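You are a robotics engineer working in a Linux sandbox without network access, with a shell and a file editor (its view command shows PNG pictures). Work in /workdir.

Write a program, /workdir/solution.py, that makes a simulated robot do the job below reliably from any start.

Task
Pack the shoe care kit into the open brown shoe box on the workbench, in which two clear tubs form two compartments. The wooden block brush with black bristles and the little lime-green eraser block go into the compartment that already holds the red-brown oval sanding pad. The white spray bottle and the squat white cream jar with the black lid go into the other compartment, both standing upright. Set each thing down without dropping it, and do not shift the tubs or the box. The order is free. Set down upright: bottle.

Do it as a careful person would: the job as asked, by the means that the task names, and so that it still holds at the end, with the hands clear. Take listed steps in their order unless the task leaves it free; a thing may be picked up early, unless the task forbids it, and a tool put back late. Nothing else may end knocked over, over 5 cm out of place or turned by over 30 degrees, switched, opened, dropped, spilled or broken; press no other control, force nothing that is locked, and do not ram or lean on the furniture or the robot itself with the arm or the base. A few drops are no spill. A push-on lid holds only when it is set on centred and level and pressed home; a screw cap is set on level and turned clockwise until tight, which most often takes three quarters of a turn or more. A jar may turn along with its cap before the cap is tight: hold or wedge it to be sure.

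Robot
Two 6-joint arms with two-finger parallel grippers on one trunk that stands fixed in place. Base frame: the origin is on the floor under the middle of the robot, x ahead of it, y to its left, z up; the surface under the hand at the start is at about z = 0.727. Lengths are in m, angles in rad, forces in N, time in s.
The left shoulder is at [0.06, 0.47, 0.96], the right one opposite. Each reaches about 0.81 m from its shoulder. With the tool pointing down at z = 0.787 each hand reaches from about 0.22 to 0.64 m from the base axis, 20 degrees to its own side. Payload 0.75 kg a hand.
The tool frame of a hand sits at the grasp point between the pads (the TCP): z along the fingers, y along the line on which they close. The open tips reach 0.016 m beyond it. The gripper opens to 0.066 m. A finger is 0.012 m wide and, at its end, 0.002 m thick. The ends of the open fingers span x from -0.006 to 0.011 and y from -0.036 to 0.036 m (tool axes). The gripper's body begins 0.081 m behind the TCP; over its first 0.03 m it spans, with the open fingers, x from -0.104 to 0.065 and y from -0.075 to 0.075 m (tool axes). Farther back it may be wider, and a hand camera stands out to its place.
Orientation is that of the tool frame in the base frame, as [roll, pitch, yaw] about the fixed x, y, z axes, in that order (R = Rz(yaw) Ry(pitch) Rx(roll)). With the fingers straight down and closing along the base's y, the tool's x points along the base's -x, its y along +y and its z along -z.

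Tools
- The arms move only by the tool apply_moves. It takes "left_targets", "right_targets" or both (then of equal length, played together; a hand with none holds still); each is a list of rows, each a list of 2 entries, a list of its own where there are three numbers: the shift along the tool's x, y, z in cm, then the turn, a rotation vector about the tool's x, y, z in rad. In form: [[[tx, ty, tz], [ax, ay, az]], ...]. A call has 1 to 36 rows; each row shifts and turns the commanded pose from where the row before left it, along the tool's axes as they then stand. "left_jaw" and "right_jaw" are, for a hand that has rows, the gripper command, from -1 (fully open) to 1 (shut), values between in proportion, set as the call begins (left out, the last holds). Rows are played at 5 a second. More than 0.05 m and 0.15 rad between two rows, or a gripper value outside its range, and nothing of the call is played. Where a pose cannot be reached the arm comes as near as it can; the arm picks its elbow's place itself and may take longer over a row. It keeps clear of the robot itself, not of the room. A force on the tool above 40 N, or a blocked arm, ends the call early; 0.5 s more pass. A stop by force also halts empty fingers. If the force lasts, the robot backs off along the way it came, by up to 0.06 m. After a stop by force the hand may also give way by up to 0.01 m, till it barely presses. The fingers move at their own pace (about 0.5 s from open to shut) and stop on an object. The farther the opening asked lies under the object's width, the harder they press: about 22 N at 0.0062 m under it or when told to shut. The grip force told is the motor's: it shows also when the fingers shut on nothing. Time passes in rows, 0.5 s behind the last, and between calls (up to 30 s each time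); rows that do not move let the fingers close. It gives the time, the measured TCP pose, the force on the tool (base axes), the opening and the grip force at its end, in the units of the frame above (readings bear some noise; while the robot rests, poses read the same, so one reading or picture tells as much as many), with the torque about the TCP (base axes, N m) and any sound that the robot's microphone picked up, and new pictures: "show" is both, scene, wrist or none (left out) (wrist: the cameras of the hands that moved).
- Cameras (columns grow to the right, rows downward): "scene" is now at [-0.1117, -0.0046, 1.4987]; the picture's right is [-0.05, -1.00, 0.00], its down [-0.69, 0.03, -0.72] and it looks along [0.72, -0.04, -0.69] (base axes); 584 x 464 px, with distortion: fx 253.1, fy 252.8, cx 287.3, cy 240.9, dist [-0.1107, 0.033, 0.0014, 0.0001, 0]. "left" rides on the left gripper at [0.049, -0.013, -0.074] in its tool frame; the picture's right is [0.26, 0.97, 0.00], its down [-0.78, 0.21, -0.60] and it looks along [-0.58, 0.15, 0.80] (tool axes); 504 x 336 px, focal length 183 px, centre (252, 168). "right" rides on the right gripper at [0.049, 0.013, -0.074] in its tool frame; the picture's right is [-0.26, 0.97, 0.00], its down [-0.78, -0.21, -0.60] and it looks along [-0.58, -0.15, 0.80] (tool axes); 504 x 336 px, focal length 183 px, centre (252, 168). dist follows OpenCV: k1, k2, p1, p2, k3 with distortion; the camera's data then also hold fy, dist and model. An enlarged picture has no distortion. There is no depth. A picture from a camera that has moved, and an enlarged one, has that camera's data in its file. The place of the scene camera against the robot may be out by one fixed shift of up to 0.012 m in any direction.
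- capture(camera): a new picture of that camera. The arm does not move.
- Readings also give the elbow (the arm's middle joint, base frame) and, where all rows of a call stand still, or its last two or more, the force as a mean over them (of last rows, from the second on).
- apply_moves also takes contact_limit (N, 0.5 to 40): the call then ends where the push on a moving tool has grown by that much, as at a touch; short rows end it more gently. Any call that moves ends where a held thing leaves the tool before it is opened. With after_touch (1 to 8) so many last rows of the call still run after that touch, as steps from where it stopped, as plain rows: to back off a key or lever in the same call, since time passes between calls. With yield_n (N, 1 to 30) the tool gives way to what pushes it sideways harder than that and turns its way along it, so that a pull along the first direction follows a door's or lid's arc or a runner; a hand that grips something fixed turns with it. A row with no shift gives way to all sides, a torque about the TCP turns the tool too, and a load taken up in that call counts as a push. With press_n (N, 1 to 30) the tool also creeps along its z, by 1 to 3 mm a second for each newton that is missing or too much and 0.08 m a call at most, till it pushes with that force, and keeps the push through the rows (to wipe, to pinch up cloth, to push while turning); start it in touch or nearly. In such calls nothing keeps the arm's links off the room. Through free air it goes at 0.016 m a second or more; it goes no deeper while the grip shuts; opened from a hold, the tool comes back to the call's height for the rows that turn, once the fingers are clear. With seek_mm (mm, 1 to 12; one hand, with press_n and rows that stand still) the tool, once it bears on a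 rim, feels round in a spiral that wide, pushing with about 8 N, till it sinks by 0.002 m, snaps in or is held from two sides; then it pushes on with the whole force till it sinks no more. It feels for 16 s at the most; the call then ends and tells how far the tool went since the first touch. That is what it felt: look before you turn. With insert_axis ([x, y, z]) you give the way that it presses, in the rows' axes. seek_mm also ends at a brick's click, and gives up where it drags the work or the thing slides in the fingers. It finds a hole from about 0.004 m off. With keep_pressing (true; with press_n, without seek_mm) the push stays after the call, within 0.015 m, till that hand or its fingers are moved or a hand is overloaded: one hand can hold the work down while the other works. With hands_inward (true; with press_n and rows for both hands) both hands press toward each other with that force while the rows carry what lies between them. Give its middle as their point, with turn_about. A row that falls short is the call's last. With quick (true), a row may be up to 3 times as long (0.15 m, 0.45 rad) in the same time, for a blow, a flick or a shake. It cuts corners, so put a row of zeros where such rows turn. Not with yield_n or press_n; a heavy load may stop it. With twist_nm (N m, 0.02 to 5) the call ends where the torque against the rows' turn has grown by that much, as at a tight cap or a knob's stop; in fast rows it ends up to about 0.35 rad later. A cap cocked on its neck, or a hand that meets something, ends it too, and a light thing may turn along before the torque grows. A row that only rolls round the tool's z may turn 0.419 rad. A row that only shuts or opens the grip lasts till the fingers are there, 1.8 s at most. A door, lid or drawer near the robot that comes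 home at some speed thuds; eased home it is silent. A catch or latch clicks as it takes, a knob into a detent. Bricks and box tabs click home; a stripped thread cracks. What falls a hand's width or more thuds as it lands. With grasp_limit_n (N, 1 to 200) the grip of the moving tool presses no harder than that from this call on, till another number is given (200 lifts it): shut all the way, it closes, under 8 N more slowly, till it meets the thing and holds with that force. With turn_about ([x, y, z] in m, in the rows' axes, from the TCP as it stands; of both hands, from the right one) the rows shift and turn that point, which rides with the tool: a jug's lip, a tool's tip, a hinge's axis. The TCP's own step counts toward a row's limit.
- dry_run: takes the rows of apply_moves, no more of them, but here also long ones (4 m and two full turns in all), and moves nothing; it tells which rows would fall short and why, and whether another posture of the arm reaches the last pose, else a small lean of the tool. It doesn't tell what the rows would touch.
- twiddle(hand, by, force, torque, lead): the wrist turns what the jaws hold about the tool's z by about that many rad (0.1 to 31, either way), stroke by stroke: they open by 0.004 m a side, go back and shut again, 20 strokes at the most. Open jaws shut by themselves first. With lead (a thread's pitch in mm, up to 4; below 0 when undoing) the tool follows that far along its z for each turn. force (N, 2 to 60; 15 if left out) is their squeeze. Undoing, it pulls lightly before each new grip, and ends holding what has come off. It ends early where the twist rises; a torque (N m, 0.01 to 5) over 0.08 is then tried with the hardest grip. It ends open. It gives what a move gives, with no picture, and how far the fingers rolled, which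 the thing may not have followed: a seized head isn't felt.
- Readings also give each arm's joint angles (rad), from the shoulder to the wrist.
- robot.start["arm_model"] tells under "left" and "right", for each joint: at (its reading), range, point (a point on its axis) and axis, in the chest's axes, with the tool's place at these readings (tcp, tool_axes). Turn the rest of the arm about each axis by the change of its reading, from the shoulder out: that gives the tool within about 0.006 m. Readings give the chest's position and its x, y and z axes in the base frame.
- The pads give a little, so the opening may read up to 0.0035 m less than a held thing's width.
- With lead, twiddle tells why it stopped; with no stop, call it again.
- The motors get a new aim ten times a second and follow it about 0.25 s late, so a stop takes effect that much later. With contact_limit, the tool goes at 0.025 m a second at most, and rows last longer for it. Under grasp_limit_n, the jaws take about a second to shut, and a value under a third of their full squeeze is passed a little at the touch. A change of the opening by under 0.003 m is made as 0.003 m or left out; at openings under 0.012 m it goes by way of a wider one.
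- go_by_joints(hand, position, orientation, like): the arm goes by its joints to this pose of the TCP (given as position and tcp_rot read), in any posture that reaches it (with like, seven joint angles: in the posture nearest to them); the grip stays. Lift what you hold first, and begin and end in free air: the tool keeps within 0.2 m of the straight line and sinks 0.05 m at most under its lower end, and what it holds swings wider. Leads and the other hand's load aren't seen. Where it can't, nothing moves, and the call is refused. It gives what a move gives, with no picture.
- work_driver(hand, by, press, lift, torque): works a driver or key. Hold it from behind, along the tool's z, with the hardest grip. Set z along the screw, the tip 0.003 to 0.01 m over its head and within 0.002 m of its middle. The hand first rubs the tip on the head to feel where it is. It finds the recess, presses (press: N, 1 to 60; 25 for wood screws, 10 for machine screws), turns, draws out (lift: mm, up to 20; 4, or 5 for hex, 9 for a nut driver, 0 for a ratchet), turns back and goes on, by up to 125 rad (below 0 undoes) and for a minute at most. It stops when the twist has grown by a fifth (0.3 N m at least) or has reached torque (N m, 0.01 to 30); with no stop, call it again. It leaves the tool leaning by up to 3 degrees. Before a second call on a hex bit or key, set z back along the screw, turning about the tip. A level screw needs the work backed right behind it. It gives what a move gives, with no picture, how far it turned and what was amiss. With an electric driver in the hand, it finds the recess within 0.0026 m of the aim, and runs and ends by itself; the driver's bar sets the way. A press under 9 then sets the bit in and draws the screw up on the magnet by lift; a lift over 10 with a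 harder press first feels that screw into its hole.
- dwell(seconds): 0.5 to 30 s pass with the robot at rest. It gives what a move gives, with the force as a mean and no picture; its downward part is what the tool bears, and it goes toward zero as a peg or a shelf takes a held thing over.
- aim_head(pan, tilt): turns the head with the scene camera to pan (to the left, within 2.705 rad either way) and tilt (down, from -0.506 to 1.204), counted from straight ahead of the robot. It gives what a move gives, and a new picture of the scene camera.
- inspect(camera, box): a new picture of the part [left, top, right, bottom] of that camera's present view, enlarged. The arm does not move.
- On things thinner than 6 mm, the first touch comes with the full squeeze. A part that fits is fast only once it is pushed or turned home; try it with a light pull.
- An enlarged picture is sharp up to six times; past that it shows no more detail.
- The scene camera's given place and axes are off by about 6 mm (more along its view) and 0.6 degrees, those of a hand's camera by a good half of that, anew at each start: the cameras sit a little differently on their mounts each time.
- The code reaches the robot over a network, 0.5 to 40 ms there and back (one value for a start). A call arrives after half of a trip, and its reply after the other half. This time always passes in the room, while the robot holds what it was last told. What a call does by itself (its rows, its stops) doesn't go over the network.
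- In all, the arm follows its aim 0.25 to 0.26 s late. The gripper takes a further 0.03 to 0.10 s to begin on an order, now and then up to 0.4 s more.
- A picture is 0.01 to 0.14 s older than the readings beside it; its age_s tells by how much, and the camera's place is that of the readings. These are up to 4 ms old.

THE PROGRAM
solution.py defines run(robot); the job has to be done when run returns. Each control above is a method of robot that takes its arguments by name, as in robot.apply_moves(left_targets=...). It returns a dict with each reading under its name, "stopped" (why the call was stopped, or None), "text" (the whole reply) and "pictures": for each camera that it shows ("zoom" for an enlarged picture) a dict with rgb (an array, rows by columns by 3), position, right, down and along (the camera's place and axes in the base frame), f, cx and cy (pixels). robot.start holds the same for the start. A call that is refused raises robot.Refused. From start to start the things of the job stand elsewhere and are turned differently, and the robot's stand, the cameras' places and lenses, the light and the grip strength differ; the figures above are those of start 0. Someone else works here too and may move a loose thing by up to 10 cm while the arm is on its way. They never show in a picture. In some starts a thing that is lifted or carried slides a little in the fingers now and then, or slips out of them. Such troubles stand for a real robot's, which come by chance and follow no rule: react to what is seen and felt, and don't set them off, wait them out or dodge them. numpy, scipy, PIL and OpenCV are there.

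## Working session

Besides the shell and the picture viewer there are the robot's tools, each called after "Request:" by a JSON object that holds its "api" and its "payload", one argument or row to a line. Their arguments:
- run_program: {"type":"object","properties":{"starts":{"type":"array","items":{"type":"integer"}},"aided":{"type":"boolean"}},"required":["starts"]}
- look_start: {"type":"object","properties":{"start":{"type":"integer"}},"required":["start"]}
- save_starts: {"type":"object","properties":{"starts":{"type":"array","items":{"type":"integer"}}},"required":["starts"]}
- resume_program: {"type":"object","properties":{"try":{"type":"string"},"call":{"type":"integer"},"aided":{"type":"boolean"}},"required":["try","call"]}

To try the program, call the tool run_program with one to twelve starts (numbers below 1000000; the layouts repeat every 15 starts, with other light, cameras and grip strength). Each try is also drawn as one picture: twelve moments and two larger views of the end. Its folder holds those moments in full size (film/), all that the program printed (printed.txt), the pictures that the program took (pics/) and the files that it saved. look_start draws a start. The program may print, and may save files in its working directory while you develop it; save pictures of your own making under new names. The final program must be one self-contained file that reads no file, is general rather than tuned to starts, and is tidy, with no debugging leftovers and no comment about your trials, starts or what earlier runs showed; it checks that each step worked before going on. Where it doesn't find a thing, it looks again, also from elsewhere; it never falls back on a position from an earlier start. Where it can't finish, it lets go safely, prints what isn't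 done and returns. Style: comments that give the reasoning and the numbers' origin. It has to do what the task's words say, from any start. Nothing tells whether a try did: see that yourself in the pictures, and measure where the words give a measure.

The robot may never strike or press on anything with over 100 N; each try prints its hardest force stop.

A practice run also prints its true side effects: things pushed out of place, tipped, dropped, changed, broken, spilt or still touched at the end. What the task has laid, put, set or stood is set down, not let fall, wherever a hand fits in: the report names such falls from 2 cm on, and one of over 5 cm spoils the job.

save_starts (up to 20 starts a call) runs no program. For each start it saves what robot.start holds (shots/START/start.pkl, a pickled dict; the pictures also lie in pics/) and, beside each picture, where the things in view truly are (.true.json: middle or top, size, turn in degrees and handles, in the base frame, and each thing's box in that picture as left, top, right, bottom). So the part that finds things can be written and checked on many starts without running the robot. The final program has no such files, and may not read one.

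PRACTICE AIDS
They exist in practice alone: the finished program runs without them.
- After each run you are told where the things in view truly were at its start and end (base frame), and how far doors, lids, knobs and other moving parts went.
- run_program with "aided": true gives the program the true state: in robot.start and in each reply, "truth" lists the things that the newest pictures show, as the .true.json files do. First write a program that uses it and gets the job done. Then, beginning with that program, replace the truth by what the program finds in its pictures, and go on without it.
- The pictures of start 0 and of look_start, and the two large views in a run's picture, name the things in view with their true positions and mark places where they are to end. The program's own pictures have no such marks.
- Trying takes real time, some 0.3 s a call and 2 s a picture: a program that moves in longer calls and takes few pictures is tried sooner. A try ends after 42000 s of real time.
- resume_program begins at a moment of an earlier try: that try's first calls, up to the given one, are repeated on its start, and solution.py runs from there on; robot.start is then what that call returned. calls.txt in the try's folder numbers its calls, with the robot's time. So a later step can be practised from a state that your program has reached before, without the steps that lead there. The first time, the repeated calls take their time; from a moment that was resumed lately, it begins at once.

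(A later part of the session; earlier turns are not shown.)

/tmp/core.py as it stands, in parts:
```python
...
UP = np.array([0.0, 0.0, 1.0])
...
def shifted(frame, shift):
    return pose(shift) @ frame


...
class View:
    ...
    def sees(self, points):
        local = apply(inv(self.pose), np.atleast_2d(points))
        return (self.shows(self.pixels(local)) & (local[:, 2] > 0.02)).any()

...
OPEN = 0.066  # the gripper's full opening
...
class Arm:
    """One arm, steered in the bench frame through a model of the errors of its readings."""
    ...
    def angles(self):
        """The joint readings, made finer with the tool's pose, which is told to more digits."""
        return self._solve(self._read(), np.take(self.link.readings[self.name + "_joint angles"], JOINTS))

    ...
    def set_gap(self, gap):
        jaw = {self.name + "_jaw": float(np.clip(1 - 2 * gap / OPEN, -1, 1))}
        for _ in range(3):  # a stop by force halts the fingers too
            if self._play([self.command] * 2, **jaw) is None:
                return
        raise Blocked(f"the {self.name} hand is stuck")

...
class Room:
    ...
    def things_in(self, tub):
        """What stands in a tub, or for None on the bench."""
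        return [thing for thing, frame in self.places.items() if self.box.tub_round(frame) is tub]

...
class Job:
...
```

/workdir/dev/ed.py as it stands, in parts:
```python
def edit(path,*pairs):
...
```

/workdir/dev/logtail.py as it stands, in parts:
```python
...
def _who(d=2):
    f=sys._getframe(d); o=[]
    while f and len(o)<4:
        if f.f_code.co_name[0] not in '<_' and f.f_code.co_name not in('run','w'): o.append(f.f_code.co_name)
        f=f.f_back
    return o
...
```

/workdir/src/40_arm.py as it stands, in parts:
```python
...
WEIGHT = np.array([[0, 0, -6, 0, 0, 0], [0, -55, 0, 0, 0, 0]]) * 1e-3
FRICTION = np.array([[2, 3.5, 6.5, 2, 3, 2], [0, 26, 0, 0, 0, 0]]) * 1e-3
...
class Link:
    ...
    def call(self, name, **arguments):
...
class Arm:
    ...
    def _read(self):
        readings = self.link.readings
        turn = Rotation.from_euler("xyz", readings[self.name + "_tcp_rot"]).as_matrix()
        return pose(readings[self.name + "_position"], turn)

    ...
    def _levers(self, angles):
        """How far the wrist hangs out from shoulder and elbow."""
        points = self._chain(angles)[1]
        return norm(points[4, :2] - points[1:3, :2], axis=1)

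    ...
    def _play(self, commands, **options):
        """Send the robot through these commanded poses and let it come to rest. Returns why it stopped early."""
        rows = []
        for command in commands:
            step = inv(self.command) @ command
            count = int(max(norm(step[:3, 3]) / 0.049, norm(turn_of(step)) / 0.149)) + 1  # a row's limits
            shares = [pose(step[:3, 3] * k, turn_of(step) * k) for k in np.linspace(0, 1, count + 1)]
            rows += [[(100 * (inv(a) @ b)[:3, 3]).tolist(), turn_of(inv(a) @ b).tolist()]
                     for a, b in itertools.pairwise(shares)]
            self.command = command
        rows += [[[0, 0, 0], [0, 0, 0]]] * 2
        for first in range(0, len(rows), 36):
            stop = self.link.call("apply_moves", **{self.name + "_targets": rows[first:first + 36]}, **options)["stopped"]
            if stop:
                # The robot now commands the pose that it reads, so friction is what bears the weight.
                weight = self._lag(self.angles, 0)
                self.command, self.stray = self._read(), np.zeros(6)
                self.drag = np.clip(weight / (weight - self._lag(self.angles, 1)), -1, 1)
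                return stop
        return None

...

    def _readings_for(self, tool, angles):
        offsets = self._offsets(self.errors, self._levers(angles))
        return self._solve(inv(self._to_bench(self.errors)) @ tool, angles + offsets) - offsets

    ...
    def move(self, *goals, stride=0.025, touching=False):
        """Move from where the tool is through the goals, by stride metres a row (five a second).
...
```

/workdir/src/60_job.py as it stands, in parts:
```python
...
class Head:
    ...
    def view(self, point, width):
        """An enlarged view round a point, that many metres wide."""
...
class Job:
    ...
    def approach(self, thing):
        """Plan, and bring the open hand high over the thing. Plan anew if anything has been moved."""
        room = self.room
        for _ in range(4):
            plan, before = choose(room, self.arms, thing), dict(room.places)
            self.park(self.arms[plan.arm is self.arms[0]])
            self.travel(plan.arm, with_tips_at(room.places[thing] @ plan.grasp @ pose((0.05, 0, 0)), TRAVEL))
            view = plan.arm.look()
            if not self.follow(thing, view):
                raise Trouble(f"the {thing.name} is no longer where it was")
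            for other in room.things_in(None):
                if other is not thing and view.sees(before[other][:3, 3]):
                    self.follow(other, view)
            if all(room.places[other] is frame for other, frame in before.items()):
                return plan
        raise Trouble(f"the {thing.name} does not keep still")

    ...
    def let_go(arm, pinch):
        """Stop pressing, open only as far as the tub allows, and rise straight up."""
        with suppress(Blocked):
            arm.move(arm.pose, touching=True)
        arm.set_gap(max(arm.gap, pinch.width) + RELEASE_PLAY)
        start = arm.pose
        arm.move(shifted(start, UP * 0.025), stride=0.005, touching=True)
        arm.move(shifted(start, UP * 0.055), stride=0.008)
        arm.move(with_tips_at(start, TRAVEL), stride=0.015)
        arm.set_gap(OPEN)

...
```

```bash
cd /workdir && cat src/20_vision.py src/30_things.py
```

```text
# ---------------------------------------------------------------------------------- pictures

# Weights of red, green and blue under which a shape is brighter than what lies round it.
CARD = (1.0, 0.0, -0.3)
WHITE = (0.0, 0.3, 0.7)
RED = (1.0, -1.0, 0.0)
WOOD = (1.0, 0.0, -0.8)
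LIME = (0.0, 1.0, -0.9)
BLACK = (-0.3, -0.4, -0.3)
ANY = None  # for a shape that may be brighter or darker


def camera_pose(picture):
    axes = np.c_[picture["right"], picture["down"], picture["along"]]
    return pose(picture["position"], Rotation.from_matrix(axes).as_matrix())


def sample(image, pixels):
    flat = pixels.reshape(len(pixels), -1, 2).astype(np.float32)
    values = cv2.remap(image, flat, None, cv2.INTER_LINEAR, borderMode=cv2.BORDER_REPLICATE)
    return values.reshape(pixels.shape[:-1] + image.shape[2:])


class View:
    """A picture without distortion, and the pose of its camera."""

    def __init__(self, picture, frame):
        self.rgb = picture["rgb"]
        self.pose = frame
        self.f = picture["f"]
        self.centre = np.array([picture["cx"], picture["cy"]]) - 0.5  # from pixel corners to middles
        self.hidden = np.zeros(self.rgb.shape[:2], np.uint8)  # where the hand's own fingers are
        # The root evens out the grain between the dark bench and the bright box.
        self.tone = cv2.GaussianBlur(np.sqrt(self.rgb.astype(np.float32) + 8), (0, 0), 0.7)
        # A step in tone that counts as half an edge: well over the steps in the calmest quarter.
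        self.grain = 0.06 + 4 * np.percentile(abs(np.diff(self.tone[..., 1])), 25)

    def layer(self, weights):
        return self.tone if weights is ANY else self.tone @ np.float32(weights)

    def pixels(self, local):
        """Where points of the camera's frame show."""
        return self.f * local[..., :2] / np.maximum(local[..., 2:], 1e-3) + self.centre

    def project(self, points):
        return self.pixels(apply(inv(self.pose), points))

    def on_level(self, pixels, z):
        """The points at height z that show at these pixels."""
        rays = np.c_[(pixels - self.centre) / self.f, np.ones(len(pixels))] @ self.pose[:3, :3].T
        return self.pose[:3, 3] + rays * (z - self.pose[2, 3]) / np.minimum(rays[:, 2:], -1e-3)

    def shows(self, pixels):
        inside = ((pixels > 3) & (pixels < np.array(self.hidden.shape[::-1]) - 4)).all(-1)
        return inside & (sample(self.hidden, pixels) == 0)

    def sees(self, points):
        local = apply(inv(self.pose), np.atleast_2d(points))
        return (self.shows(self.pixels(local)) & (local[:, 2] > 0.02)).any()

    def trace(self, outline):
        """For an outline in the camera's frame: its pixels, inward normals and visibility."""
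        at = self.pixels(outline[..., 0, :])
        along = self.pixels(outline[..., 1, :]) - at
        along /= norm(along, axis=-1, keepdims=True) + 1e-9
        return at, along[..., ::-1] * (1, -1), self.shows(at) & (outline[..., 0, 2] > 0.01)

    def tints(self):
        """log(red / green) and log(green / blue), free of the cast: most of the room is grey."""
        logs = np.log(cv2.GaussianBlur(self.rgb.astype(np.float32), (0, 0), 0.8) + 12)
        tints = -np.diff(logs, axis=2)
        return np.moveaxis(tints - np.clip(np.median(tints, (0, 1)), -0.15, 0.15), 2, 0)

    def patches(self, mask, z):
        """(pose on the bench, length, width) of each patch of the mask, taken to lie at height z."""
        found = []
        for contour in cv2.findContours(np.uint8(mask), cv2.RETR_EXTERNAL, cv2.CHAIN_APPROX_NONE)[0]:
            if cv2.contourArea(contour) >= 12:
                flat = self.on_level(contour[:, 0], z)[:, :2].astype(np.float32)
                (x, y), (a, b), angle = cv2.minAreaRect(flat)
                found.append((on_bench(x, y, np.radians(angle + 90 * (a < b))), max(a, b), min(a, b)))
        return found

    def edge_scores(self, weights, outlines, span):
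        """How well each of many outlines lies on edges, give or take span pixels (0 to 1)."""
        image = cv2.GaussianBlur(self.layer(weights), (0, 0), span / 2)
        scores = []
        for batch in np.array_split(outlines, len(outlines) // 2000 + 1):
            at, normal, seen = self.trace(batch)
            across, along = (contrast(sample(image, at + span * way) - sample(image, at - span * way), weights)
                             for way in (normal, normal[..., ::-1] * (-1, 1)))
            edge = np.maximum(across - abs(along), 0)
            scores.append((seen * edge / (edge + 3 * self.grain)).sum(1) / visible_count(seen))
        return np.concatenate(scores)

    def nearest_edges(self, weights, at, normal, reach):
        """How far along each normal the likeliest edge lies, and how sure it is (0 to 1)."""
        ticks = steps(reach + 1, 0.5)
        spots = at[:, None] + normal[:, None] * ticks[:, None]
        aside = (normal[:, ::-1] * (-1.5, 1.5))[:, None]
        image = self.layer(weights)
        left, straight, right = (sample(image, spots + k * aside) for k in (-1, 0, 1))
        profile = (left + straight + right) / 3
        edge = np.maximum(contrast(profile[:, 2:] - profile[:, :-2], weights), 0)
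        slant = abs(contrast(right - left, weights))[:, 2:-2] / 3  # clutter has edges that run any way
        ticks, before, middle, after = ticks[2:-2], edge[:, :-2], edge[:, 1:-1], edge[:, 2:]
        peak = ((middle > before) & (middle >= after)) / (1 + (slant / (0.3 * middle + 0.3 * self.grain)) ** 4)
        likely = peak * middle / (middle + 3 * self.grain) * np.exp(-0.5 * (ticks / reach) ** 2)
        best = np.arange(len(at)), likely.argmax(1)
        a, b, c = before[best], middle[best], after[best]
        apex = 0.25 * np.clip((c - a) / np.maximum(2 * b - a - c, 1e-6), -1, 1)  # of a parabola
        return ticks[best[1]] + apex, peak[best] * b ** 2 / (b ** 2 + self.grain ** 2)


def contrast(step, weights):
    return np.sqrt((step ** 2).mean(-1)) if weights is ANY else step


def visible_count(seen):
    """What a score is divided by. An outline that is mostly out of sight must not score high."""
    return np.maximum(seen.sum(-1), 0.5 * seen.shape[-1])


def fit_edges(layers, model, spread, start=None, reaches=(5, 3, 2, 1.5)):
    """Adjust numbers x until the outlines model(x) lie on edges in the pictures.

    layers holds (view, colour weights) for each outline, which is given in that camera's frame.
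    spread tells how far from zero each number is likely to be; the search narrows through reaches
    (pixels). Returns x and the share of each outline that ends within a pixel or so of an edge.
    """
    spread = np.asarray(spread, float)
    x = np.zeros(len(spread)) if start is None else np.array(start, float)

    def pixels(numbers):
        return np.vstack([view.pixels(outline[:, 0]) for (view, _), outline in zip(layers, model(numbers))])

    for reach in reaches:
        parts = []
        for (view, weights), outline in zip(layers, model(x)):
            at, normal, seen = view.trace(outline)
            parts.append((at, normal, seen, *view.nearest_edges(weights, at, normal, reach)))
        at, normal, seen, offset, sure = (np.concatenate(column) for column in zip(*parts))
        slopes = np.stack([((pixels(x + 1e-3 * d) - at) * normal).sum(1) * 1e3 for d in np.diag(spread)], 1)
        step = np.zeros(len(x))
        for scale in (reach, reach / 2, reach / 3, reach / 3):  # stray edges count less and less
            weighted = slopes.T * (seen * sure / (1 + ((offset - slopes @ step) / scale) ** 2) ** 2)
            step = np.linalg.solve(weighted @ slopes + np.eye(len(x)), weighted @ offset - x / spread)
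        x += step * spread
    hits = seen * sure / (1 + ((offset - slopes @ step) / (0.7 * reach)) ** 4)
    cuts = np.cumsum([len(part[0]) for part in parts])[:-1]
    return x, np.array([h.sum() / visible_count(s) for h, s in zip(np.split(hits, cuts), np.split(seen, cuts))])


def best_apart(points, scores, distance, count):
    """The best-scoring points, no two of them nearer than distance."""
    chosen, scores = [], scores.copy()
    while len(chosen) < count and scores.max(initial=0) > 0:
        chosen.append(points[scores.argmax()])
        scores[norm(points - chosen[-1], axis=1) < distance] = 0
    return chosen


# ---------------------------------------------------------------------------------- the box

def box_outline(eye):
    """The box's rim and the two upright edges that bound it as seen from the eye."""
    corners = oblong(BOX_HALF, BOX_HEIGHT)
    facing = [np.cross(corners[(i + 1) % 4] - corners[i], eye - corners[i])[2] < 0 for i in range(4)]
    parts = [strokes(corners, 140)]
    for i, corner in enumerate(corners):
        if facing[i] != facing[i - 1]:
            ends = [corner, corner * (1, 1, 0.2)]  # the foot is lost in shadow
            parts.append(strokes(ends if facing[i] else ends[::-1], 12, closed=False))
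    return np.vstack(parts)


def behind_walls(points, eye):
    """Which points (box frame) the box's walls hide from the eye, with 2 mm to spare."""
    hidden = np.zeros(points.shape[:-1], bool)
    for axis, side in itertools.product((0, 1), (-1, 1)):
        share = (side * BOX_HALF[axis] - points[..., axis]) / (eye[axis] - points[..., axis] + 1e-9)
        hit = points + share[..., None] * (eye - points)
        hidden |= ((share > 0) & (share < 1) & (hit[..., 2] < BOX_HEIGHT + 0.002)
                   & (abs(hit[..., 1 - axis]) < BOX_HALF[1 - axis] + 0.002))
    return hidden


def tub_outline(tub, eye):
    outline = strokes(oblong(tub.rim, tub.height, TUB_CORNER + 0.005), 70)
    return outline[~behind_walls(outline[:, 0] + (0, tub.y, 0), eye)]


class Box:
    """Where the box and its tubs stand."""

    def __init__(self, frame, view):
        self.pose = frame
        eye = apply(inv(frame), view.pose[:3, 3])
        self.tubs = {tub: self._fit_tub(tub, view, eye) for tub in (PAD_TUB, FREE_TUB)}

    def _fit_tub(self, tub, view, eye):
        def frame(x):
            return self.pose @ pose((x[0], tub.y + x[1], 0), UP * x[2])

        outline, to_camera = tub_outline(tub, eye), inv(view.pose)
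        tries = grid(steps(0.008, 0.002), steps(0.014, 0.002), [0])  # the tubs' play in the box
        scores = view.edge_scores(WHITE, np.array([apply(to_camera @ frame(x), outline) for x in tries]), 2)
        x, _ = fit_edges([(view, WHITE)], lambda x: [apply(to_camera @ frame(x), outline)],
                         (0.01, 0.01, 0.05), tries[scores.argmax()], (3, 2, 1.5))
        return frame(x)

    def tub_round(self, frame):
        """The tub over whose floor a pose lies, or None."""
        return next((tub for tub, own in self.tubs.items()
                     if (abs(apply(inv(own), frame[:3, 3])[:2]) < tub.floor).all()), None)

    def outlines(self, camera):
        """(colour weights, outline) of box, tubs and pad as they show from a camera's place."""
        eye = apply(inv(self.pose), camera)
        pad = strokes(oblong(PAD_HALF, PAD_TUB.rest, 0.03), 40)
        pad = pad[~behind_walls(pad[:, 0] + (0, PAD_TUB.y, 0), eye)]
        parts = [(CARD, apply(self.pose, box_outline(eye))), (RED, apply(self.tubs[PAD_TUB], pad))]
        parts += [(WHITE, apply(frame, tub_outline(tub, eye))) for tub, frame in self.tubs.items()]
        return [part for part in parts if len(part[1]) >= 8]


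def spot_box(view):
    """The box's rough pose: the rim that fits best round a red-brown patch. None if there is none."""
    red, yellow = view.tints()
    best, best_score = None, 0.3
    rim = strokes(oblong(BOX_HALF, BOX_HEIGHT), 60)
    shifts = grid(steps(0.04, 0.004), steps(0.04, 0.004), [0])  # the near wall hides part of the pad
    for patch, length, width in view.patches((red > 0.4) & (yellow < 0.6 * red), BENCH + PAD_TUB.rest):
        if not (0.03 < length < 0.11 and width > 0.012):
            continue
        for yaw in np.radians(np.arange(0, 360, 3)):
            frame = on_bench(*patch[:2, 3], yaw) @ pose((0, -PAD_TUB.y, 0))
            outlines = apply(inv(view.pose), apply(frame, rim) + shifts[:, None, None])
            scores = view.edge_scores(CARD, outlines, 2)
            if scores.max() > best_score:
                best, best_score = shifted(frame, shifts[scores.argmax()]), scores.max()
    return best


def fit_box(view, guess, camera_free):
    """Fit the box in a head view. Returns its pose, the correction of the camera and the quality.

    The box's size and the bench's height tell the camera's errors in tilt and height.
    """
    def frames(x):
        return guess @ pose((x[0], x[1], 0), UP * x[2]), shifted(turn_about(view.pose[:3, 3], x[3:6]), UP * x[6])

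    def model(x):
        box, correction = frames(x)
        return [apply(inv(correction @ view.pose) @ box, outline)]

    outline = box_outline(apply(inv(guess), view.pose[:3, 3]))
    spread = [0.03, 0.03, 0.1] + [0.01 if camera_free else 1e-5] * 4  # 0.6 degrees and 1 cm, as described
    x, quality = fit_edges([(view, CARD)], model, spread, reaches=(10, 6, 3, 2, 1.5))
    return *frames(x), quality[0]


# ---------------------------------------------------------------------------------- the kit
# A thing's frame lies in the middle of its foot, z up as it should stand, x along its length.

def prism_distance(points, half, top, corner=0.0):
    """Distance of points from an upright prism with rounded corners and no foot; negative inside."""
    return from_edge(plan_distance(points, half, corner), points[..., 2] - top)


def from_edge(a, b):
    """Distance from a square edge, given the distances from its two faces."""
    return np.hypot(np.maximum(a, 0), np.maximum(b, 0)) + np.minimum(np.maximum(a, b), 0)


def plan_distance(points, half, corner=0.0):
    """The same for a rectangle, seen from above."""
    return from_edge(abs(points[..., 0]) - half[0] + corner, abs(points[..., 1]) - half[1] + corner) - corner


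def turned(*profile):
    """Points of a round body with this (radius, height) profile."""
    return np.vstack([ring(radius, z) for radius, z in profile])


@dataclass(frozen=True)
class Pinch:
    """A place on a thing for the fingertips."""

    width: float  # between the fingers
    z: float
    ahead: float = 0.0  # of the thing's middle
    yaw: float = 0.0  # at zero the fingers close across the thing's length
    cost: float = 0.0


class Thing:
    """Shape and looks of a part of the kit, and how it may be gripped and stowed."""

    name: str
    tub: Tub
    solids: tuple  # (half sizes, top, corner radius) of the prisms that it fills, the widest first
    pinches: tuple
    spots: np.ndarray  # (x, y, yaw in degrees) in its tub where it may stand
    round = False
    slide, sway = 0.005, 0.15  # m and rad by which it is likely to shift and tip between the fingers
    tilt_cost = 0.0  # per square rad, for meeting the tub's floor askew

    def outlines(self, eye):
        """(colour weights, outline) of its parts as they show from a point of its own frame."""
        raise NotImplementedError

    def guesses(self, view, middle, radius):
        """Poses within a level square round middle that are worth a fit."""
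        raise NotImplementedError

    @property
    def height(self):
        return self.solids[-1][1]

    @cached_property
    def points(self):
        """Points round its foot and along the foot's middle: what meets the tub or a neighbour first."""
        half, _, corner = self.solids[0]
        edge = strokes(oblong(half, 0, corner), int(sum(half) / 0.0025))[:, 0]  # at most 1 cm apart
        return edge if self.round else np.vstack([edge, oblong(half, 0), grid(steps(half[0] - 0.005, 0.01), [0], [0])])

    def distance(self, frame, points):
        local = apply(inv(frame), points)
        return np.min([prism_distance(local, *solid) for solid in self.solids], 0)

    def fit(self, view, frame, spread, about=None, box=None):
        """Refine a pose in a view by shifts and turns of the given spread along the axes of about.

        Returns the pose and the share of its outlines that lies on edges.
        """
        about = frame if about is None else about
        parts = self.outlines(apply(inv(frame), view.pose[:3, 3]))
        if box is not None:
            eye = apply(inv(box.pose), view.pose[:3, 3])
            shown = [~behind_walls(apply(inv(box.pose) @ frame, outline[:, 0]), eye) for _, outline in parts]
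            if np.concatenate(shown).mean() < 0.4:
                return frame, 0.0
            parts = [(weights, outline[keep]) for (weights, outline), keep in zip(parts, shown) if keep.sum() > 3]
        to_camera, rest = inv(view.pose), inv(about) @ frame

        def moved(x):
            return about @ pose(x[:3], x[3:]) @ rest

        # The outlines are true to about 0.7 mm, which is more than a pixel from close by.
        fine = max(1.5, 0.001 * view.f / norm(apply(to_camera @ frame, UP * self.height * 0.7)))
        x, quality = fit_edges([(view, weights) for weights, _ in parts],
                               lambda x: [apply(to_camera @ moved(x), outline) for _, outline in parts],
                               spread, reaches=fine * np.array([3.5, 2, 1.3, 1]))
        return moved(x), quality.mean()

    def standing_fits(self, view, guesses, box, height_error=0.0):
        """(pose, quality) from each of these guesses, for a thing that stands on something level."""
        spread = (0.01, 0.01, 0.0005 + height_error, 0.003, 0.003, 1e-4 if self.round else 0.2)
        return [self.fit(view, guess, spread, box=box) for guess in guesses]

    def _scores(self, view, frame, shifts):
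        """How well the outlines lie on edges for each of these shifts of a pose, 3 mm apart."""
        to_camera = inv(view.pose)
        span = np.clip(0.003 * view.f / norm(apply(to_camera @ frame, UP * self.height * 0.7)), 1.5, 6)
        return np.mean([view.edge_scores(weights, apply(to_camera, apply(frame, outline[::2]) + shifts[:, None, None]), span)
                        for weights, outline in self.outlines(apply(inv(frame), view.pose[:3, 3]))], 0)


class RoundThing(Thing):
    """Black and white, and grey under glare: told by its edges alone."""

    round = True

    def guesses(self, view, middle, radius):
        tile = 0.051  # within a tile the outlines hardly change their shape
        shifts = grid(steps(0.024, 0.003), steps(0.024, 0.003), [0])
        centres = [centre for centre in middle + grid(steps(radius, tile), steps(radius, tile), [0])
                   if view.sees(centre + shifts + UP * self.height * 0.7)]
        if not centres:
            return []
        scores = np.concatenate([self._scores(view, pose(centre), shifts) for centre in centres])
        return [pose(place) for place in best_apart(np.vstack([c + shifts for c in centres]), scores, 0.007, 6)]


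class Block(Thing):
    """Told by its colour. Glare and shadow leave only part of that, so the edges decide."""

    def coloured(self, red, yellow):
        raise NotImplementedError

    def guesses(self, view, middle, radius):
        (length, width), found = np.multiply(2, self.solids[0][0]), []
        shifts = grid(steps(length / 4, 0.003), steps(length / 4, 0.003), [0])
        for patch, long, wide in view.patches(self.coloured(*view.tints()), middle[2] + self.height - 0.004):
            if (abs(patch[:2, 3] - middle[:2]).max() < radius + length / 4
                    and 0.4 * length < long < 1.25 * length + 0.01 and 0.3 * width < wide < width + 0.03):
                frames = [pose((*patch[:2, 3], middle[2]), UP * yaw) for yaw in np.radians(np.arange(0, 180, 5))]
                scores = np.array([self._scores(view, frame, shifts) for frame in frames])
                i, j = np.unravel_index(scores.argmax(), scores.shape)
                found.append(shifted(frames[i], shifts[j]))
        return found


class Jar(RoundThing):
    name, tub, tilt_cost = "cream jar", FREE_TUB, 40.0
    solids = (((0.03, 0.03), 0.045, 0.03),)
    pinches = (Pinch(0.058, 0.022), Pinch(0.058, 0.027, cost=0.1))  # under the lid, which stands out a little
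    spots = grid((-0.033, 0.027, 0.030, 0.033), steps(0.009, 0.003), range(0, 360, 10))

    def outlines(self, eye):
        lid = silhouette(turned((0.0297, 0.034), (0.0297, 0.0435), (0.029, 0.045)), eye, 60)
        label = silhouette(turned((0.029, 0.007), (0.029, 0.034)), eye, 60)
        under = lid[:, 0, 2] < 0.035  # where the lid borders on the white body
        top = strokes(ring(0.029, 0.045), 60)
        parts = [(ANY, lid[~under]), (BLACK, lid[under]), (ANY, label[label[:, 0, 2] < 0.03]),
                 (WHITE, top[top[:, 0, :2] @ eye[:2] > 0.029 ** 2])]
        return [part for part in parts if len(part[1]) >= 8]


class Bottle(RoundThing):
    name, tub, tilt_cost = "spray bottle", FREE_TUB, 100.0
    solids = (((0.0245, 0.0245), 0.118, 0.0245), ((0.0135, 0.0135), 0.166, 0.0135))
    pinches = (Pinch(0.049, 0.088),)  # on the straight of the body, with the button 12 mm short of the rail
    spots = grid((-0.039, -0.036, -0.033, 0.037), steps(0.012, 0.004), range(0, 360, 10))

    def outlines(self, eye):
        body = silhouette(turned((0.022, 0), (0.0245, 0.004), (0.0245, 0.105), (0.0235, 0.112), (0.0205, 0.119),
                                 (0.0135, 0.125)), eye, 100)
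        collar = silhouette(turned((0.0135, 0.126), (0.0135, 0.140)), eye, 40)
        return [(ANY, body[body[:, 0, 2] < 0.09]), (ANY, body[body[:, 0, 2] >= 0.09]),
                (BLACK, collar[collar[:, 0, 2] < 0.135])] if norm(eye[:2]) > 0.035 else [(ANY, body), (BLACK, collar)]


class Brush(Block):
    name, tub, tilt_cost = "brush", PAD_TUB, 12.0
    solids = (((0.0495, 0.018), 0.034, 0.003),)
    # Over the whole 12 mm of the wood. The farther from the middle, the more its weight twists it.
    pinches = (Pinch(0.036, 0.021), Pinch(0.036, 0.021, 0.01, cost=0.05), Pinch(0.036, 0.021, 0.02, cost=0.3))
    spots = grid(steps(0.012, 0.006), steps(0.012, 0.004), grid((0, 180), steps(24, 6)).sum(1))

    def coloured(self, red, yellow):
        return (red > 0.2) & (yellow > 0.4) & (yellow > red) & (red + yellow > 0.78)

    def outlines(self, eye):
        wood = np.vstack([oblong((0.0492, 0.0177), z, 0.004) for z in (0.023, 0.033)])
        return [(WOOD, strokes(oblong((0.0487, 0.0172), 0.0337, 0.004), 70)), (ANY, silhouette(wood, eye, 70))]


class Eraser(Block):
    name, tub, tilt_cost = "eraser", PAD_TUB, 3.0
    solids = (((0.017, 0.006), 0.009, 0.001),)
    slide, sway = 0.0005, 0.01  # any more, and it would be out of the fingertips
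    # Held by its ends it can be laid close along the tub's side, which leaves most room for the brush.
    # It is so low that the fingertips aim 2 mm into the bench, to be sure of coming right down.
    pinches = (Pinch(0.034, -0.002, yaw=np.pi / 2), Pinch(0.012, -0.002, -0.006))
    spots = grid(steps(0.036, 0.012), (-0.023, -0.019, 0.019, 0.023), range(0, 360, 15))

    def coloured(self, red, yellow):
        return (red < 0.08) & (red > -0.45) & (yellow > 0.55)

    def outlines(self, eye):
        body = np.vstack([oblong((0.0166, 0.0056), z, 0.002) for z in (0.0015, 0.0085)])
        return [(weights, silhouette(body, eye, 50)) for weights in (LIME, ANY)]


# Low things first: the gripper has to come down beside whatever is in the box already.
KIT = (Jar(), Eraser(), Brush(), Bottle())
```

```bash
cd /workdir && cat src/50_plan.py; cat dev/build.sh; cat dev/logtail.py; cat dev/ed.py
```

```text
# ---------------------------------------------------------------------------------- planning

LEANS = np.radians(np.arange(5, 41, 5))  # the arms reach into the box only with the fingers leaning ahead
SPARE = 0.005  # the cost of a near miss falls to 1/e with each such step of clearance
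TAKE_PLAY, RELEASE_PLAY = 0.02, 0.007  # how much wider than a thing the fingers open, on the bench and in the tub


def gripper_parts(arm, gap):
    """(points in the tool's frame, radius round them) for each part that may touch something."""
    fingers = finger_sections(min(gap, OPEN))
    return [(np.linspace(fingers[:, :-1], fingers[:, 1:], 4)[:3].reshape(-1, 3), 0.0),
            (np.vstack([grid((-0.01, 0.016), steps(0.075, 0.0125), [-0.075]),  # the rail
                        grid((-0.015, 0.03), steps(0.075, 0.0125), [-0.093])]), 0.0),
            (np.array([(0.054, -0.014 * arm.side, -0.081)]), 0.013),  # the hand camera
            (grid((-0.104, -0.08, -0.055, -0.03), steps(0.022, 0.022), [-0.095]), 0.0),  # the bracket opposite
            (grid([0], [0], (-0.125, -0.16, -0.2)), 0.035)]  # motor and wrist


class Room:
    """What the hands must keep clear of. All of it narrows upward, so straight up is always free."""

    def __init__(self):
        self.box = None
        self.places = {}  # the pose of each thing of the kit, as far as known
        self.snags = []  # grasps on the way to which the hand met something unknown

    def note(self, thing, frame):
        """Record where a thing was seen standing, on the bench or in a tub. None strikes it off."""
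        self.places.pop(thing, None)
        if frame is not None:
            tub = self.box.tub_round(frame)
            self.places[thing] = shifted(on_bench(*frame[:2, 3], heading(frame[:, 0])), UP * (tub.rest if tub else 0))

    def things_in(self, tub):
        """What stands in a tub, or for None on the bench."""
        return [thing for thing, frame in self.places.items() if self.box.tub_round(frame) is tub]

    @property
    def missing(self):
        return [thing for thing in KIT if thing not in self.places]

    @property
    def unpacked(self):
        return [thing for thing in KIT if thing not in self.things_in(thing.tub)]

    def distance(self, points, but):
        """Distance of points from the nearest obstacle, leaving out the bench and one thing."""
        local = apply(inv(self.box.pose), points)
        wall = abs(plan_distance(local, BOX_HALF - BOX_WALL / 2)) - BOX_WALL / 2
        distances = [from_edge(wall, local[..., 2] - BOX_HEIGHT),
                     prism_distance(points, (0.178, 0.6), 0.84)]  # the robot's own deck
        for tub, frame in self.box.tubs.items():
            local = apply(inv(frame), points)
            share = np.clip(local[..., 2] / tub.height, 0, 1)
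            inside = -plan_distance(local, [a + share * (b - a) for a, b in zip(tub.floor, tub.mouth)], TUB_CORNER)
            wall = np.maximum(inside, plan_distance(local, tub.rim, TUB_CORNER))
            distances.append(from_edge(wall, local[..., 2] - tub.height))
        distances += [thing.distance(frame, points) for thing, frame in self.places.items() if thing is not but]
        return np.min(distances, 0)

    def has_space(self, thing, frame):
        """Whether a thing could stand there: in a tub or beside the box, and not inside anything else."""
        local = apply(inv(self.box.pose), frame[:3, 3])
        borne = self.box.tub_round(frame) if local[2] > FREE_TUB.rest / 2 else plan_distance(local, BOX_HALF) > 0
        return bool(borne) and self.distance(frame[:3, 3], thing) > 0

    def _through_wall(self, points, tools):
        """How far under the rim (negative) points lie that are across the box's thin wall from the TCP."""
        local = apply(inv(self.box.pose), points)
        side = plan_distance(local, BOX_HALF)
        across = side * plan_distance(apply(inv(self.box.pose), tools[:, None, :3, 3]), BOX_HALF) < 0
        return np.where(across, local[..., 2] - BOX_HEIGHT, 1.0)

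    def clearances(self, arm, tools, gap, thing, held=None):
        """Clearance (pose, part) of gripper, forearm and, if its pose in the tool is given, the thing."""
        parts = gripper_parts(arm, gap) + ([] if held is None else [(apply(held, thing.points), 0.0)])
        wrist, elbow = arm.wrist_and_elbow(tools)
        result = [self.distance(np.linspace(wrist, elbow, 12, axis=1), thing).min(1) - 0.03]
        for local, radius in parts:
            points = np.einsum("kij,nj->kni", tools[:, :3, :3], local) + tools[:, None, :3, 3]
            result.append(np.minimum(self.distance(points, thing), self._through_wall(points, tools)).min(1) - radius)
        return np.transpose(result)

    def costs(self, arm, tools, gap, thing, held=None, margin=0.0):
        """The cost of each tool pose: 1 for each part that just touches, infinite if out of reach.

        The arm must also reach the pose over it from which the thing clears the box's wall.
        """
        fine = arm.reaches(tools) & arm.reaches(shifted(tools, UP * (BOX_HEIGHT + 0.012)))
        costs = np.full(len(tools), np.inf)
        if fine.any():
            costs[fine] = np.exp((margin - self.clearances(arm, tools[fine], gap, thing, held)) / SPARE).sum(1)
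        for snag in self.snags:  # as bad as two touches, for poses within about 15 mm and 30 degrees
            costs += 2 * np.exp(-((tools - snag)[:, :3] ** 2 / np.square((0.7, 0.7, 0.7, 0.015))).sum((1, 2)))
        return costs


def pinch_pose(pinch, lean, yaw=0.0, roll=0.0):
    """The tool in a thing's frame, with the lowest corner of the fingertips at the pinch's height."""
    z = pinch.z + 0.005 * np.sin(lean) + pinch.width / 2 * abs(np.sin(roll))
    return (pose(turn=UP * (pinch.yaw + yaw)) @ tool_pose((pinch.ahead, 0, z), 0.0, lean, roll)
            @ pose((-0.0025, 0, -TIP)))


@dataclass
class Plan:
    cost: float
    arm: Arm
    pinch: Pinch
    lean: float
    grasp: np.ndarray  # the tool in the thing's frame as it takes hold
    target: np.ndarray  # the thing's pose in its tub
    reserved: tuple = ()  # the thing that joins it later, and the pose that is left for that


def targets(box, thing):
    return np.array([box.tubs[thing.tub] @ pose((x, y, thing.tub.rest), UP * np.radians(yaw))
                     for x, y, yaw in thing.spots])


def setting_down(room, arm, thing, pinch, held, poses, tilts=(0.0,)):
    """(costs, tool poses) for setting a thing, held so in the tool, down at each of these poses.

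    Where that helps, it may meet the floor tilted about the line between the fingers, and a
    block rolled toward one finger; it then comes down flat as they open.
    """
    across, options = inv(held)[:3, 1], []
    for tilt, roll in grid(tilts, [0] if thing.round else steps(0.2, 0.1)):
        askew = pose(turn=across * tilt + np.cross(across, UP) * roll)
        askew = shifted(askew, -UP * apply(askew, thing.points)[:, 2].min())
        tools = poses @ askew @ inv(held)
        costs = room.costs(arm, tools, pinch.width + RELEASE_PLAY, thing, held)
        options.append((costs + thing.tilt_cost * (tilt ** 2 + roll ** 2), tools))
    costs, tools = map(np.array, zip(*options))
    best = costs.argmin(0), np.arange(len(poses))
    return costs[best], tools[best]


def plans(room, arms, thing):
    """The cheapest plan for each pose in the tub that the thing can be brought to."""
    poses, place, best = targets(room.box, thing), room.places[thing], {}
    # (yaw, roll) of the grasp; a block that is taken with some roll squares up as the fingers shut.
    choices = np.radians(grid(range(0, 360, 10), [0]) if thing.round else grid((0, 180), steps(12, 6)))
    for arm, lean, pinch in itertools.product(arms, LEANS, thing.pinches):
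        grasps = np.array([pinch_pose(pinch, lean, *choice) for choice in choices])
        tools = place @ grasps
        # On the open bench there is room to keep farther away; turning the wrist far costs a little.
        twist = wrap(heading(tools[:, :2, 1].T) - np.pi / 2 - heading(place[:3, 3] - arm.shoulder))
        # Roll raises one finger, which loses this share of its hold.
        lost = pinch.width * np.sin(choices[:, 1]) / (thing.solids[0][1] - max(pinch.z, 0))
        taking = (room.costs(arm, tools, pinch.width + TAKE_PLAY, thing, margin=0.005)
                  + 2 * lost ** 2 + 0.02 * twist ** 2 + 0.5 * lean ** 2 + pinch.cost)
        if not np.isfinite(taking.min()):
            continue
        costs = taking.min() + setting_down(room, arm, thing, pinch, inv(pinch_pose(pinch, lean)), poses)[0]
        for i in np.flatnonzero(np.isfinite(costs)):
            if i not in best or costs[i] < best[i].cost:
                best[i] = Plan(costs[i], arm, pinch, lean, grasps[taking.argmin()], poses[i])
    return list(best.values())


def crowding(thing, poses, other, other_poses):
    """The cost (pose, other pose) of how near the two things would stand."""
    feet = np.array([apply(frame, thing.points) for frame in poses])
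    return np.transpose([np.exp(-other.distance(frame, feet).min(1) / SPARE) for frame in other_poses])


def choose(room, arms, thing):
    """The best plan for a thing that leaves a good place for the partner that joins it later."""
    partner = next((other for other in room.unpacked if other.tub is thing.tub and other is not thing), None)
    own = plans(room, arms, thing)
    if not own:
        raise Trouble(f"no hand reaches both the {thing.name} and its tub")
    if partner is None:
        return min(own, key=lambda plan: plan.cost)
    later = plans(room, arms, partner) if partner in room.places else []
    later_poses = [plan.target for plan in later] or targets(room.box, partner)
    costs = (np.add.outer([plan.cost for plan in own], [plan.cost for plan in later] or [0.0])
             + crowding(thing, [plan.target for plan in own], partner, later_poses))
    i, j = np.unravel_index(costs.argmin(), costs.shape)
    own[i].reserved = partner, later_poses[j]
    return own[i]


def final_pose(room, thing, plan, held):
    """The tool's pose for setting the thing down, now that it is known how it sits in the grip."""
    poses = targets(room.box, thing)
    costs, tools = setting_down(room, plan.arm, thing, plan.pinch, held, poses, steps(0.3, 0.06))
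    if plan.reserved:
        costs = costs + crowding(thing, poses, plan.reserved[0], plan.reserved[1:])[:, 0]
    costs = costs + [0.02 * norm(turn_of(inv(plan.target) @ frame)) + 3 * norm(frame[:3, 3] - plan.target[:3, 3])
                     for frame in poses]
    if not np.isfinite(costs.min()):
        raise Trouble(f"the {thing.name} sits so in the grip that the arm does not reach its tub")
    return tools[costs.argmin()]


cd /workdir; cat src/*.py > solution.py; [ "$1" = clean ] || cat dev/logtail.py $1 >> solution.py; python -c "import solution"; rm -rf __pycache__


import pickle, sys, time, traceback
np.set_printoptions(precision=4,suppress=True,linewidth=200)
EV=[]; STATE={'n':0,'truth':{},'fresh':[],'t':0}; VIEWS=[]
def _who(d=2):
    f=sys._getframe(d); o=[]
    while f and len(o)<4:
        if f.f_code.co_name[0] not in '<_' and f.f_code.co_name not in('run','w'): o.append(f.f_code.co_name)
        f=f.f_back
    return o
def ev(kind,**k): EV.append(dict(kind=kind,n=STATE['n'],t=STATE['t'],who=_who(),**k))
class _Spy:
    def __init__(s,r): s.r=r; s.start={k:v for k,v in r.start.items() if k!='truth'}; s.Refused=r.Refused; STATE['truth'].update({t['name']:t for t in r.start.get('truth',[])})
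    def __getattr__(s,n):
        def w(**k):
            o=getattr(s.r,n)(**k); STATE['n']+=1; STATE['t']=o.get('t',STATE['t'])
            tr=o.pop('truth',None) or []
            if o.get('pictures'): STATE['fresh']=[t['name'] for t in tr]
            STATE['truth']={**STATE['truth'],**{t['name']:t for t in tr}}
            extra=[l for l in o.get('text','').split('\n') if n=='apply_moves' and not l.startswith(('t:','left_','right_','chest','head','left joints','right joints'))]
            ev('call',name=n,args=k,reply={a:b for a,b in o.items() if a not in('pictures','text')},extra=extra)
            return o
        return w
def _vid(v):
    for i,(u,_,_) in enumerate(VIEWS):
        if u is v: return i
def _wrap(owner,name,after):
    f=owner[name] if isinstance(owner,dict) else getattr(owner,name)
    def w(*a,**k):
        r=f(*a,**k); after(r,*a,**k); return r
    if isinstance(owner,dict): owner[name]=w
    else: setattr(owner,name,w)
def _view(r,s,*a,**k): VIEWS.append((r,STATE['truth'],STATE['fresh'])); ev('view',view=len(VIEWS)-1,cam=getattr(s,'name','head'),tool=getattr(s,'pose',None),angles=getattr(s,'angles',None),gap=getattr(s,'gap',None))
_wrap(Arm,'look',_view); _wrap(Head,'view',_view)
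def _sf(r,s,v,*a,**k):
    if 'candidates' not in _who(): b=best_of(r); ev('fit',thing=s.name,view=_vid(v),frame=b[0],q=b[1])
_wrap(Thing,'standing_fits',_sf)
_wrap(Job,'candidates',lambda r,s,th,v,*a,**k:ev('fit',thing=th.name,view=_vid(v),frame=best_of(r)[0],q=best_of(r)[1]))
_wrap(Thing,'fit',lambda r,s,v,*a,**k:STATE.setdefault('fits',[]).append(r[1]))
def _ih(r,s,th,plan,held,*a,**k): ev('inhand',thing=th.name,view=len(VIEWS)-1,frame=plan.arm.pose@r,held=r,before=held,nominal=inv(pinch_pose(plan.pinch,plan.lean)),q=max(STATE['fits'][-27:]))
_wrap(Job,'in_hand',_ih)
_wrap(Arm,'move',lambda r,s,*g,**k:ev('move',arm=s.name,goal=g[-1],pose=s.pose,stray=s.stray,drag=s.drag,angles=s.angles,cmd=s._solve(s.command,s.angles),gap=s.gap,opts=k))
_wrap(Arm,'set_gap',lambda r,s,g,**k:ev('gap',arm=s.name,want=g,gap=s.gap,pose=s.pose))
_wrap(Arm,'calibrate',lambda r,s,*a,**k:ev('cal',arm=s.name,q=r,errors=s.errors))
_wrap(Box,'__init__',lambda r,s,*a,**k:ev('box',pose=s.pose,tubs=list(s.tubs.values()),truth=STATE['truth']))
_wrap(globals(),'fit_box',lambda r,v,*a,**k:ev('fitbox',frame=r[0],q=r[2],view=_vid(v)))
_wrap(globals(),'choose',lambda r,room,arms,th,*a,**k:ev('plan',thing=th.name,arm=r.arm.name,cost=r.cost,lean=r.lean,pinch=dict(r.pinch.__dict__),target=r.target))
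_lg=Job.let_go
def _let(s,arm,*a,**k): arm.look(); ev('release',view=len(VIEWS)-1,pose=arm.pose); return _lg(arm,*a,**k)
Job.let_go=_let
_wrap(globals(),'final_pose',lambda r,room,th,plan,held:ev('final',thing=th.name,frame=r@held,clear=room.clearances(plan.arm,r[None],plan.pinch.width+RELEASE_PLAY,th,held)[0]))
_ti=Trouble.__init__
def _tr(s,*a): _ti(s,*a); ev('trouble',text=str(a[0]))
Trouble.__init__=_tr
_run=run
def run(robot):
    t=time.process_time()
    try: _run(_Spy(robot))
    finally:
        print('robot time %.0f s, %d calls, cpu %.0f s'%(STATE['t'],STATE['n'],time.process_time()-t))
        pickle.dump(dict(start=robot.start,ev=EV,views=[({k:x for k,x in v.__dict__.items() if k in('rgb','f','centre','pose','hidden','height_error')},t,f) for v,t,f in VIEWS]),open('log.pkl','wb'))
def edit(path,*pairs):
    path='/workdir/'+path; s=open(path).read()
    for p in pairs:
        if len(p)==2:
            assert p[0] in s,p[0]; s=s.replace(*p)
        else:
            i=s.index(p[0]); j=len(s) if p[1] is None else s.index(p[1],i); s=s[:i]+p[2]+s[j:]
    open(path,'w').write(s)
```

```bash
cd /workdir && PYTHONPATH=dev python -B - <<'E'
from ed import edit
edit('src/40_arm.py',
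('''            stop = self.link.call("apply_moves", **{self.name + "_targets": rows[first:first + 36]}, **options)["stopped"]
''','''    def _readings_for(''','''            options[self.name + "_targets"] = rows[first:first + 36]
            if stop := self.link.call("apply_moves", **options)["stopped"]:
                with suppress(Trouble):
                    self.reset_command()
                return stop
        return None

    def _lag(self, angles, drag):
        return (1, self._levers(angles)[0]) @ (WEIGHT + FRICTION * drag)

    def reset_command(self):
        """Rows are steps from a commanded pose that the robot does not tell. Set it to the pose read."""
        readings, weight = self.link.readings, self._lag(self.angles, 0)
        self.command, self.stray = self._read(), np.zeros(6)
        self.drag = np.clip(weight / (weight - self._lag(self.angles, 1)), -1, 1)  # friction bears the weight
        self.link.call("go_by_joints", hand=self.name, position=readings[self.name + "_position"],
                       orientation=readings[self.name + "_tcp_rot"], like=readings[self.name + "_joint angles"])

'''))
edit('src/60_job.py',
('''            for other in room.things_in(None):
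                if other is not thing and view.sees(before[other][:3, 3]):
''','''            for other in room.things_in(None):  # the hand's outermost parts stay within 0.25 m
                place = before[other][:3, 3]
                if other is not thing and norm(place - before[thing][:3, 3]) < 0.25 and view.sees(place):
'''),
('''        with suppress(Blocked):
            arm.move(arm.pose, touching=True)
''','''        with suppress(Blocked):  # fingertips that are down on the floor would drag the tub as they open
            arm.move(shifted(arm.pose, UP * (0.0015 if pinch.z < 0 else 0)), touching=True)
'''))
E
bash dev/build.sh; ls; ls runs 2>/dev/null | tail -5; cat dev/summ.py; cat dev/lowstat.py
```

```text
dev
pics
runs
shots
solution.py
src
start0
016_start50275
016_start61116
016_start77777
016_start88838
016_start99939
import sys; sys.path.insert(0,'/workdir/dev')
from rep import *
import glob,os
for d in sorted(sum([glob.glob('/workdir/runs/'+a+'*') for a in sys.argv[1:]],[])):
    r=Run(os.path.basename(d)); out=[]; prev=None; cur=None
    for e in r.ev:
        k=e['kind']
        if k=='plan': prev=None; cur=e['thing']
        if k=='inhand':
            dd=e['held']@inv(e['before']); sl=S.apply(dd,[0,0,.01])-[0,0,.01]; t=r.truth(e['view'],e['thing']) if r.W is not None else None
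            er=0 if t is None else norm(S.apply(e['frame'],S.UP*MID[e['thing']])-t[0])
            if norm(sl)>.003 or norm(S.turn_of(dd))>.05 or e['q']<.3 or er>.005: out.append('%d %s'%(e['n'],r.line(e)))
        elif k=='trouble' or (k=='call' and r.line(e)): out.append('%d %s %s'%(e['n'],r.line(e)[:150],e['who']))
        elif k=='release' and cur and r.W is not None:
            t=r.views[e['view']][1][NM[cur]]; z=t['foot_top_z'][0]-S.BENCH-K[cur].tub.rest
            if z>.002: out.append('%d release %s high %.3f'%(e['n'],cur,z))
        elif k=='fit' and e['frame'] is not None and r.W is not None:
            t=r.truth(e['view'],e['thing'])
            if t is not None:
                er=norm(S.apply(e['frame'],S.UP*MID[e['thing']])-t[0])
                if (er>.008 and e['q']>.4) or (er<.008 and e['q']<.42 and 'approach' not in e['who']): out.append('%d %s'%(e['n'],r.line(e)))
            elif e['q']>.42: out.append('%d %s'%(e['n'],r.line(e)))
        elif k=='cal' and e['q']<.68: out.append(r.line(e))
    print('==',r.name); print('\n'.join(out)) if out else None
import sys; sys.path.insert(0,'/workdir/dev')
from rep import *
import glob,os
out={k:[] for k in NM}
for d in sorted(glob.glob('/workdir/runs/'+sys.argv[1]+'_*')):
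    r=Run(os.path.basename(d)); seq=[]; rel=None
    for e in r.ev:
        k=e['kind']
        if k=='plan': cur=e['thing']; seq=[]; rel=None; tub='rinse water box' if cur in('brush','eraser') else 'soapy water box'
        if k=='final': fin=S.apply(inv(r.W)@e['frame'],S.UP*MID[cur])
        if k=='inhand': T0=r.views[e['view']][1]
        if k=='move' and e['who'][0]=='lower': seq.append(int(round((e['pose']-e['goal'])[2,3]*1e3)))
        if k=='release': rel=r.views[e['view']][1]
        if k=='view' and rel and 'inspect_tub' in e['who'] and seq:
            T=r.views[e['view']][1]; c=lambda A,n:np.array(A[n]['centre'][:2])*1e3
            out[cur].append((r.name[9:],seq,*(c(rel,NM[cur])-fin[:2]*1e3),(rel[NM[cur]]['foot_top_z'][0]-T[NM[cur]]['foot_top_z'][0])*1e3,*(c(T,NM[cur])-c(rel,NM[cur])),*(c(rel,tub)-c(T0,tub)),*(c(T,tub)-c(rel,tub)))); rel=None
print('      miss x y | fall | moved on release x y | tub on lowering | tub on release')
for k,v in out.items():
    a=np.array([x[2:] for x in v]); print(k,len(a),'\n mean',a.mean(0).round(1),'\n max ',abs(a).max(0).round(1),'\n',' '.join(','.join(map(str,x[1])) for x in v))
```

Request:
{"api": "run_program", "payload": {
  "starts": [99939],
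  "aided": true
}}

```text
start 99939: the program ran to its end; ended at 355 s after 223 calls; force stops 0; side effects: none; picture: runs/017_start99939/film.png
truly, at the start (base frame, m): brown shoe cream jar middle [0.45, 0.34, 0.748], turned -90.0 degrees; suds box top [0.5, 0.17, 0.735], turned -90.0 degrees; black bristle brush middle [0.284, -0.217, 0.744], turned 139.0 degrees; rinse box top [0.5, 0.03, 0.735], turned -90.0 degrees; lime eraser block middle [0.259, -0.001, 0.731], turned 1.0 degrees; shoe cleaner bottle middle [0.264, 0.294, 0.796], turned -53.0 degrees; shoe cleaner spray button middle [0.264, 0.294, 0.886], slid to -0.0 (shut 0.0, open 0.006); shoe cleaner spray top middle [0.264, 0.294, 0.863], turned -53.0 degrees; rinse water box middle [0.5, 0.03, 0.762], turned -90.0 degrees; oval sanding pad middle [0.5, 0.03, 0.737], turned -90.0 degrees; brown shoe box middle [0.5, 0.1, 0.78], turned -90.0 degrees; cream jar lid middle [0.45, 0.34, 0.766], turned -90.0 degrees; soapy water box middle [0.5, 0.17, 0.76], turned -90.0 degrees; black trainer middle [0.533, -0.35, 0.779], turned 90.0 degrees
truly, at the end (base frame, m): brown shoe cream jar middle [0.532, 0.173, 0.756], turned 0.0 degrees; suds box top [0.501, 0.17, 0.735], turned -90.0 degrees; black bristle brush middle [0.515, 0.029, 0.756], turned 24.0 degrees; rinse box top [0.497, 0.029, 0.735], turned -90.0 degrees; lime eraser block middle [0.537, 0.006, 0.743], turned 21.0 degrees; shoe cleaner bottle middle [0.468, 0.164, 0.804], turned 167.0 degrees; brown shoe box lid middle [0.34, -0.43, 0.742], turned -90.0 degrees; sponge middle [0.535, -0.605, 0.743]
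truly, parts that move: shoe cleaner spray button slides from 0 (shut) to 6 (open) mm: -0 at the start, -0 to -0 on the way, -0 at the end; shoe dryer door turns from 0 (shut) to 115 (open) degrees: 0 at the start, 0 to 0 on the way, 0 at the end; sneaker tongue turns from 0 (shut) to 115 (open) degrees: 6 at the start, 6 to 6 on the way, 6 at the end; dryer heat dial turns from -50 (shut) to 50 (open) degrees: -50 at the start, -50 to -50 on the way, -50 at the end
robot time 355 s, 223 calls, cpu 42 s
```

```bash
cd /workdir && cat > dev/faults.py <<'E'


# test of the recovery code only: let go of each thing once, 2 cm over the bench, and fake one force stop
DONE=set()
_inh=Job.in_hand
def _in_hand(s,thing,plan,held):
    if thing.name not in DONE:
        DONE.add(thing.name); plan.arm.set_gap(min(plan.pinch.width+0.006,OPEN)); plan.arm.set_gap(0)
    return _inh(s,thing,plan,held)
Job.in_hand=_in_hand
_pl=Arm._play
def _play(s,commands,**o):
    if 'descend' in _who(1) and 'stop' not in DONE and 'take' in _who(1)+_who(3):
        r=_pl(s,commands,contact_limit=0.5,**o)
        if r: DONE.add('stop'); print('faked',r,s.angles[2]); return 'stopped by force (fake)'
        return r
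    return _pl(s,commands,**o)
Arm._play=_play
E
bash dev/build.sh dev/faults.py
```

```text
(no output)
```

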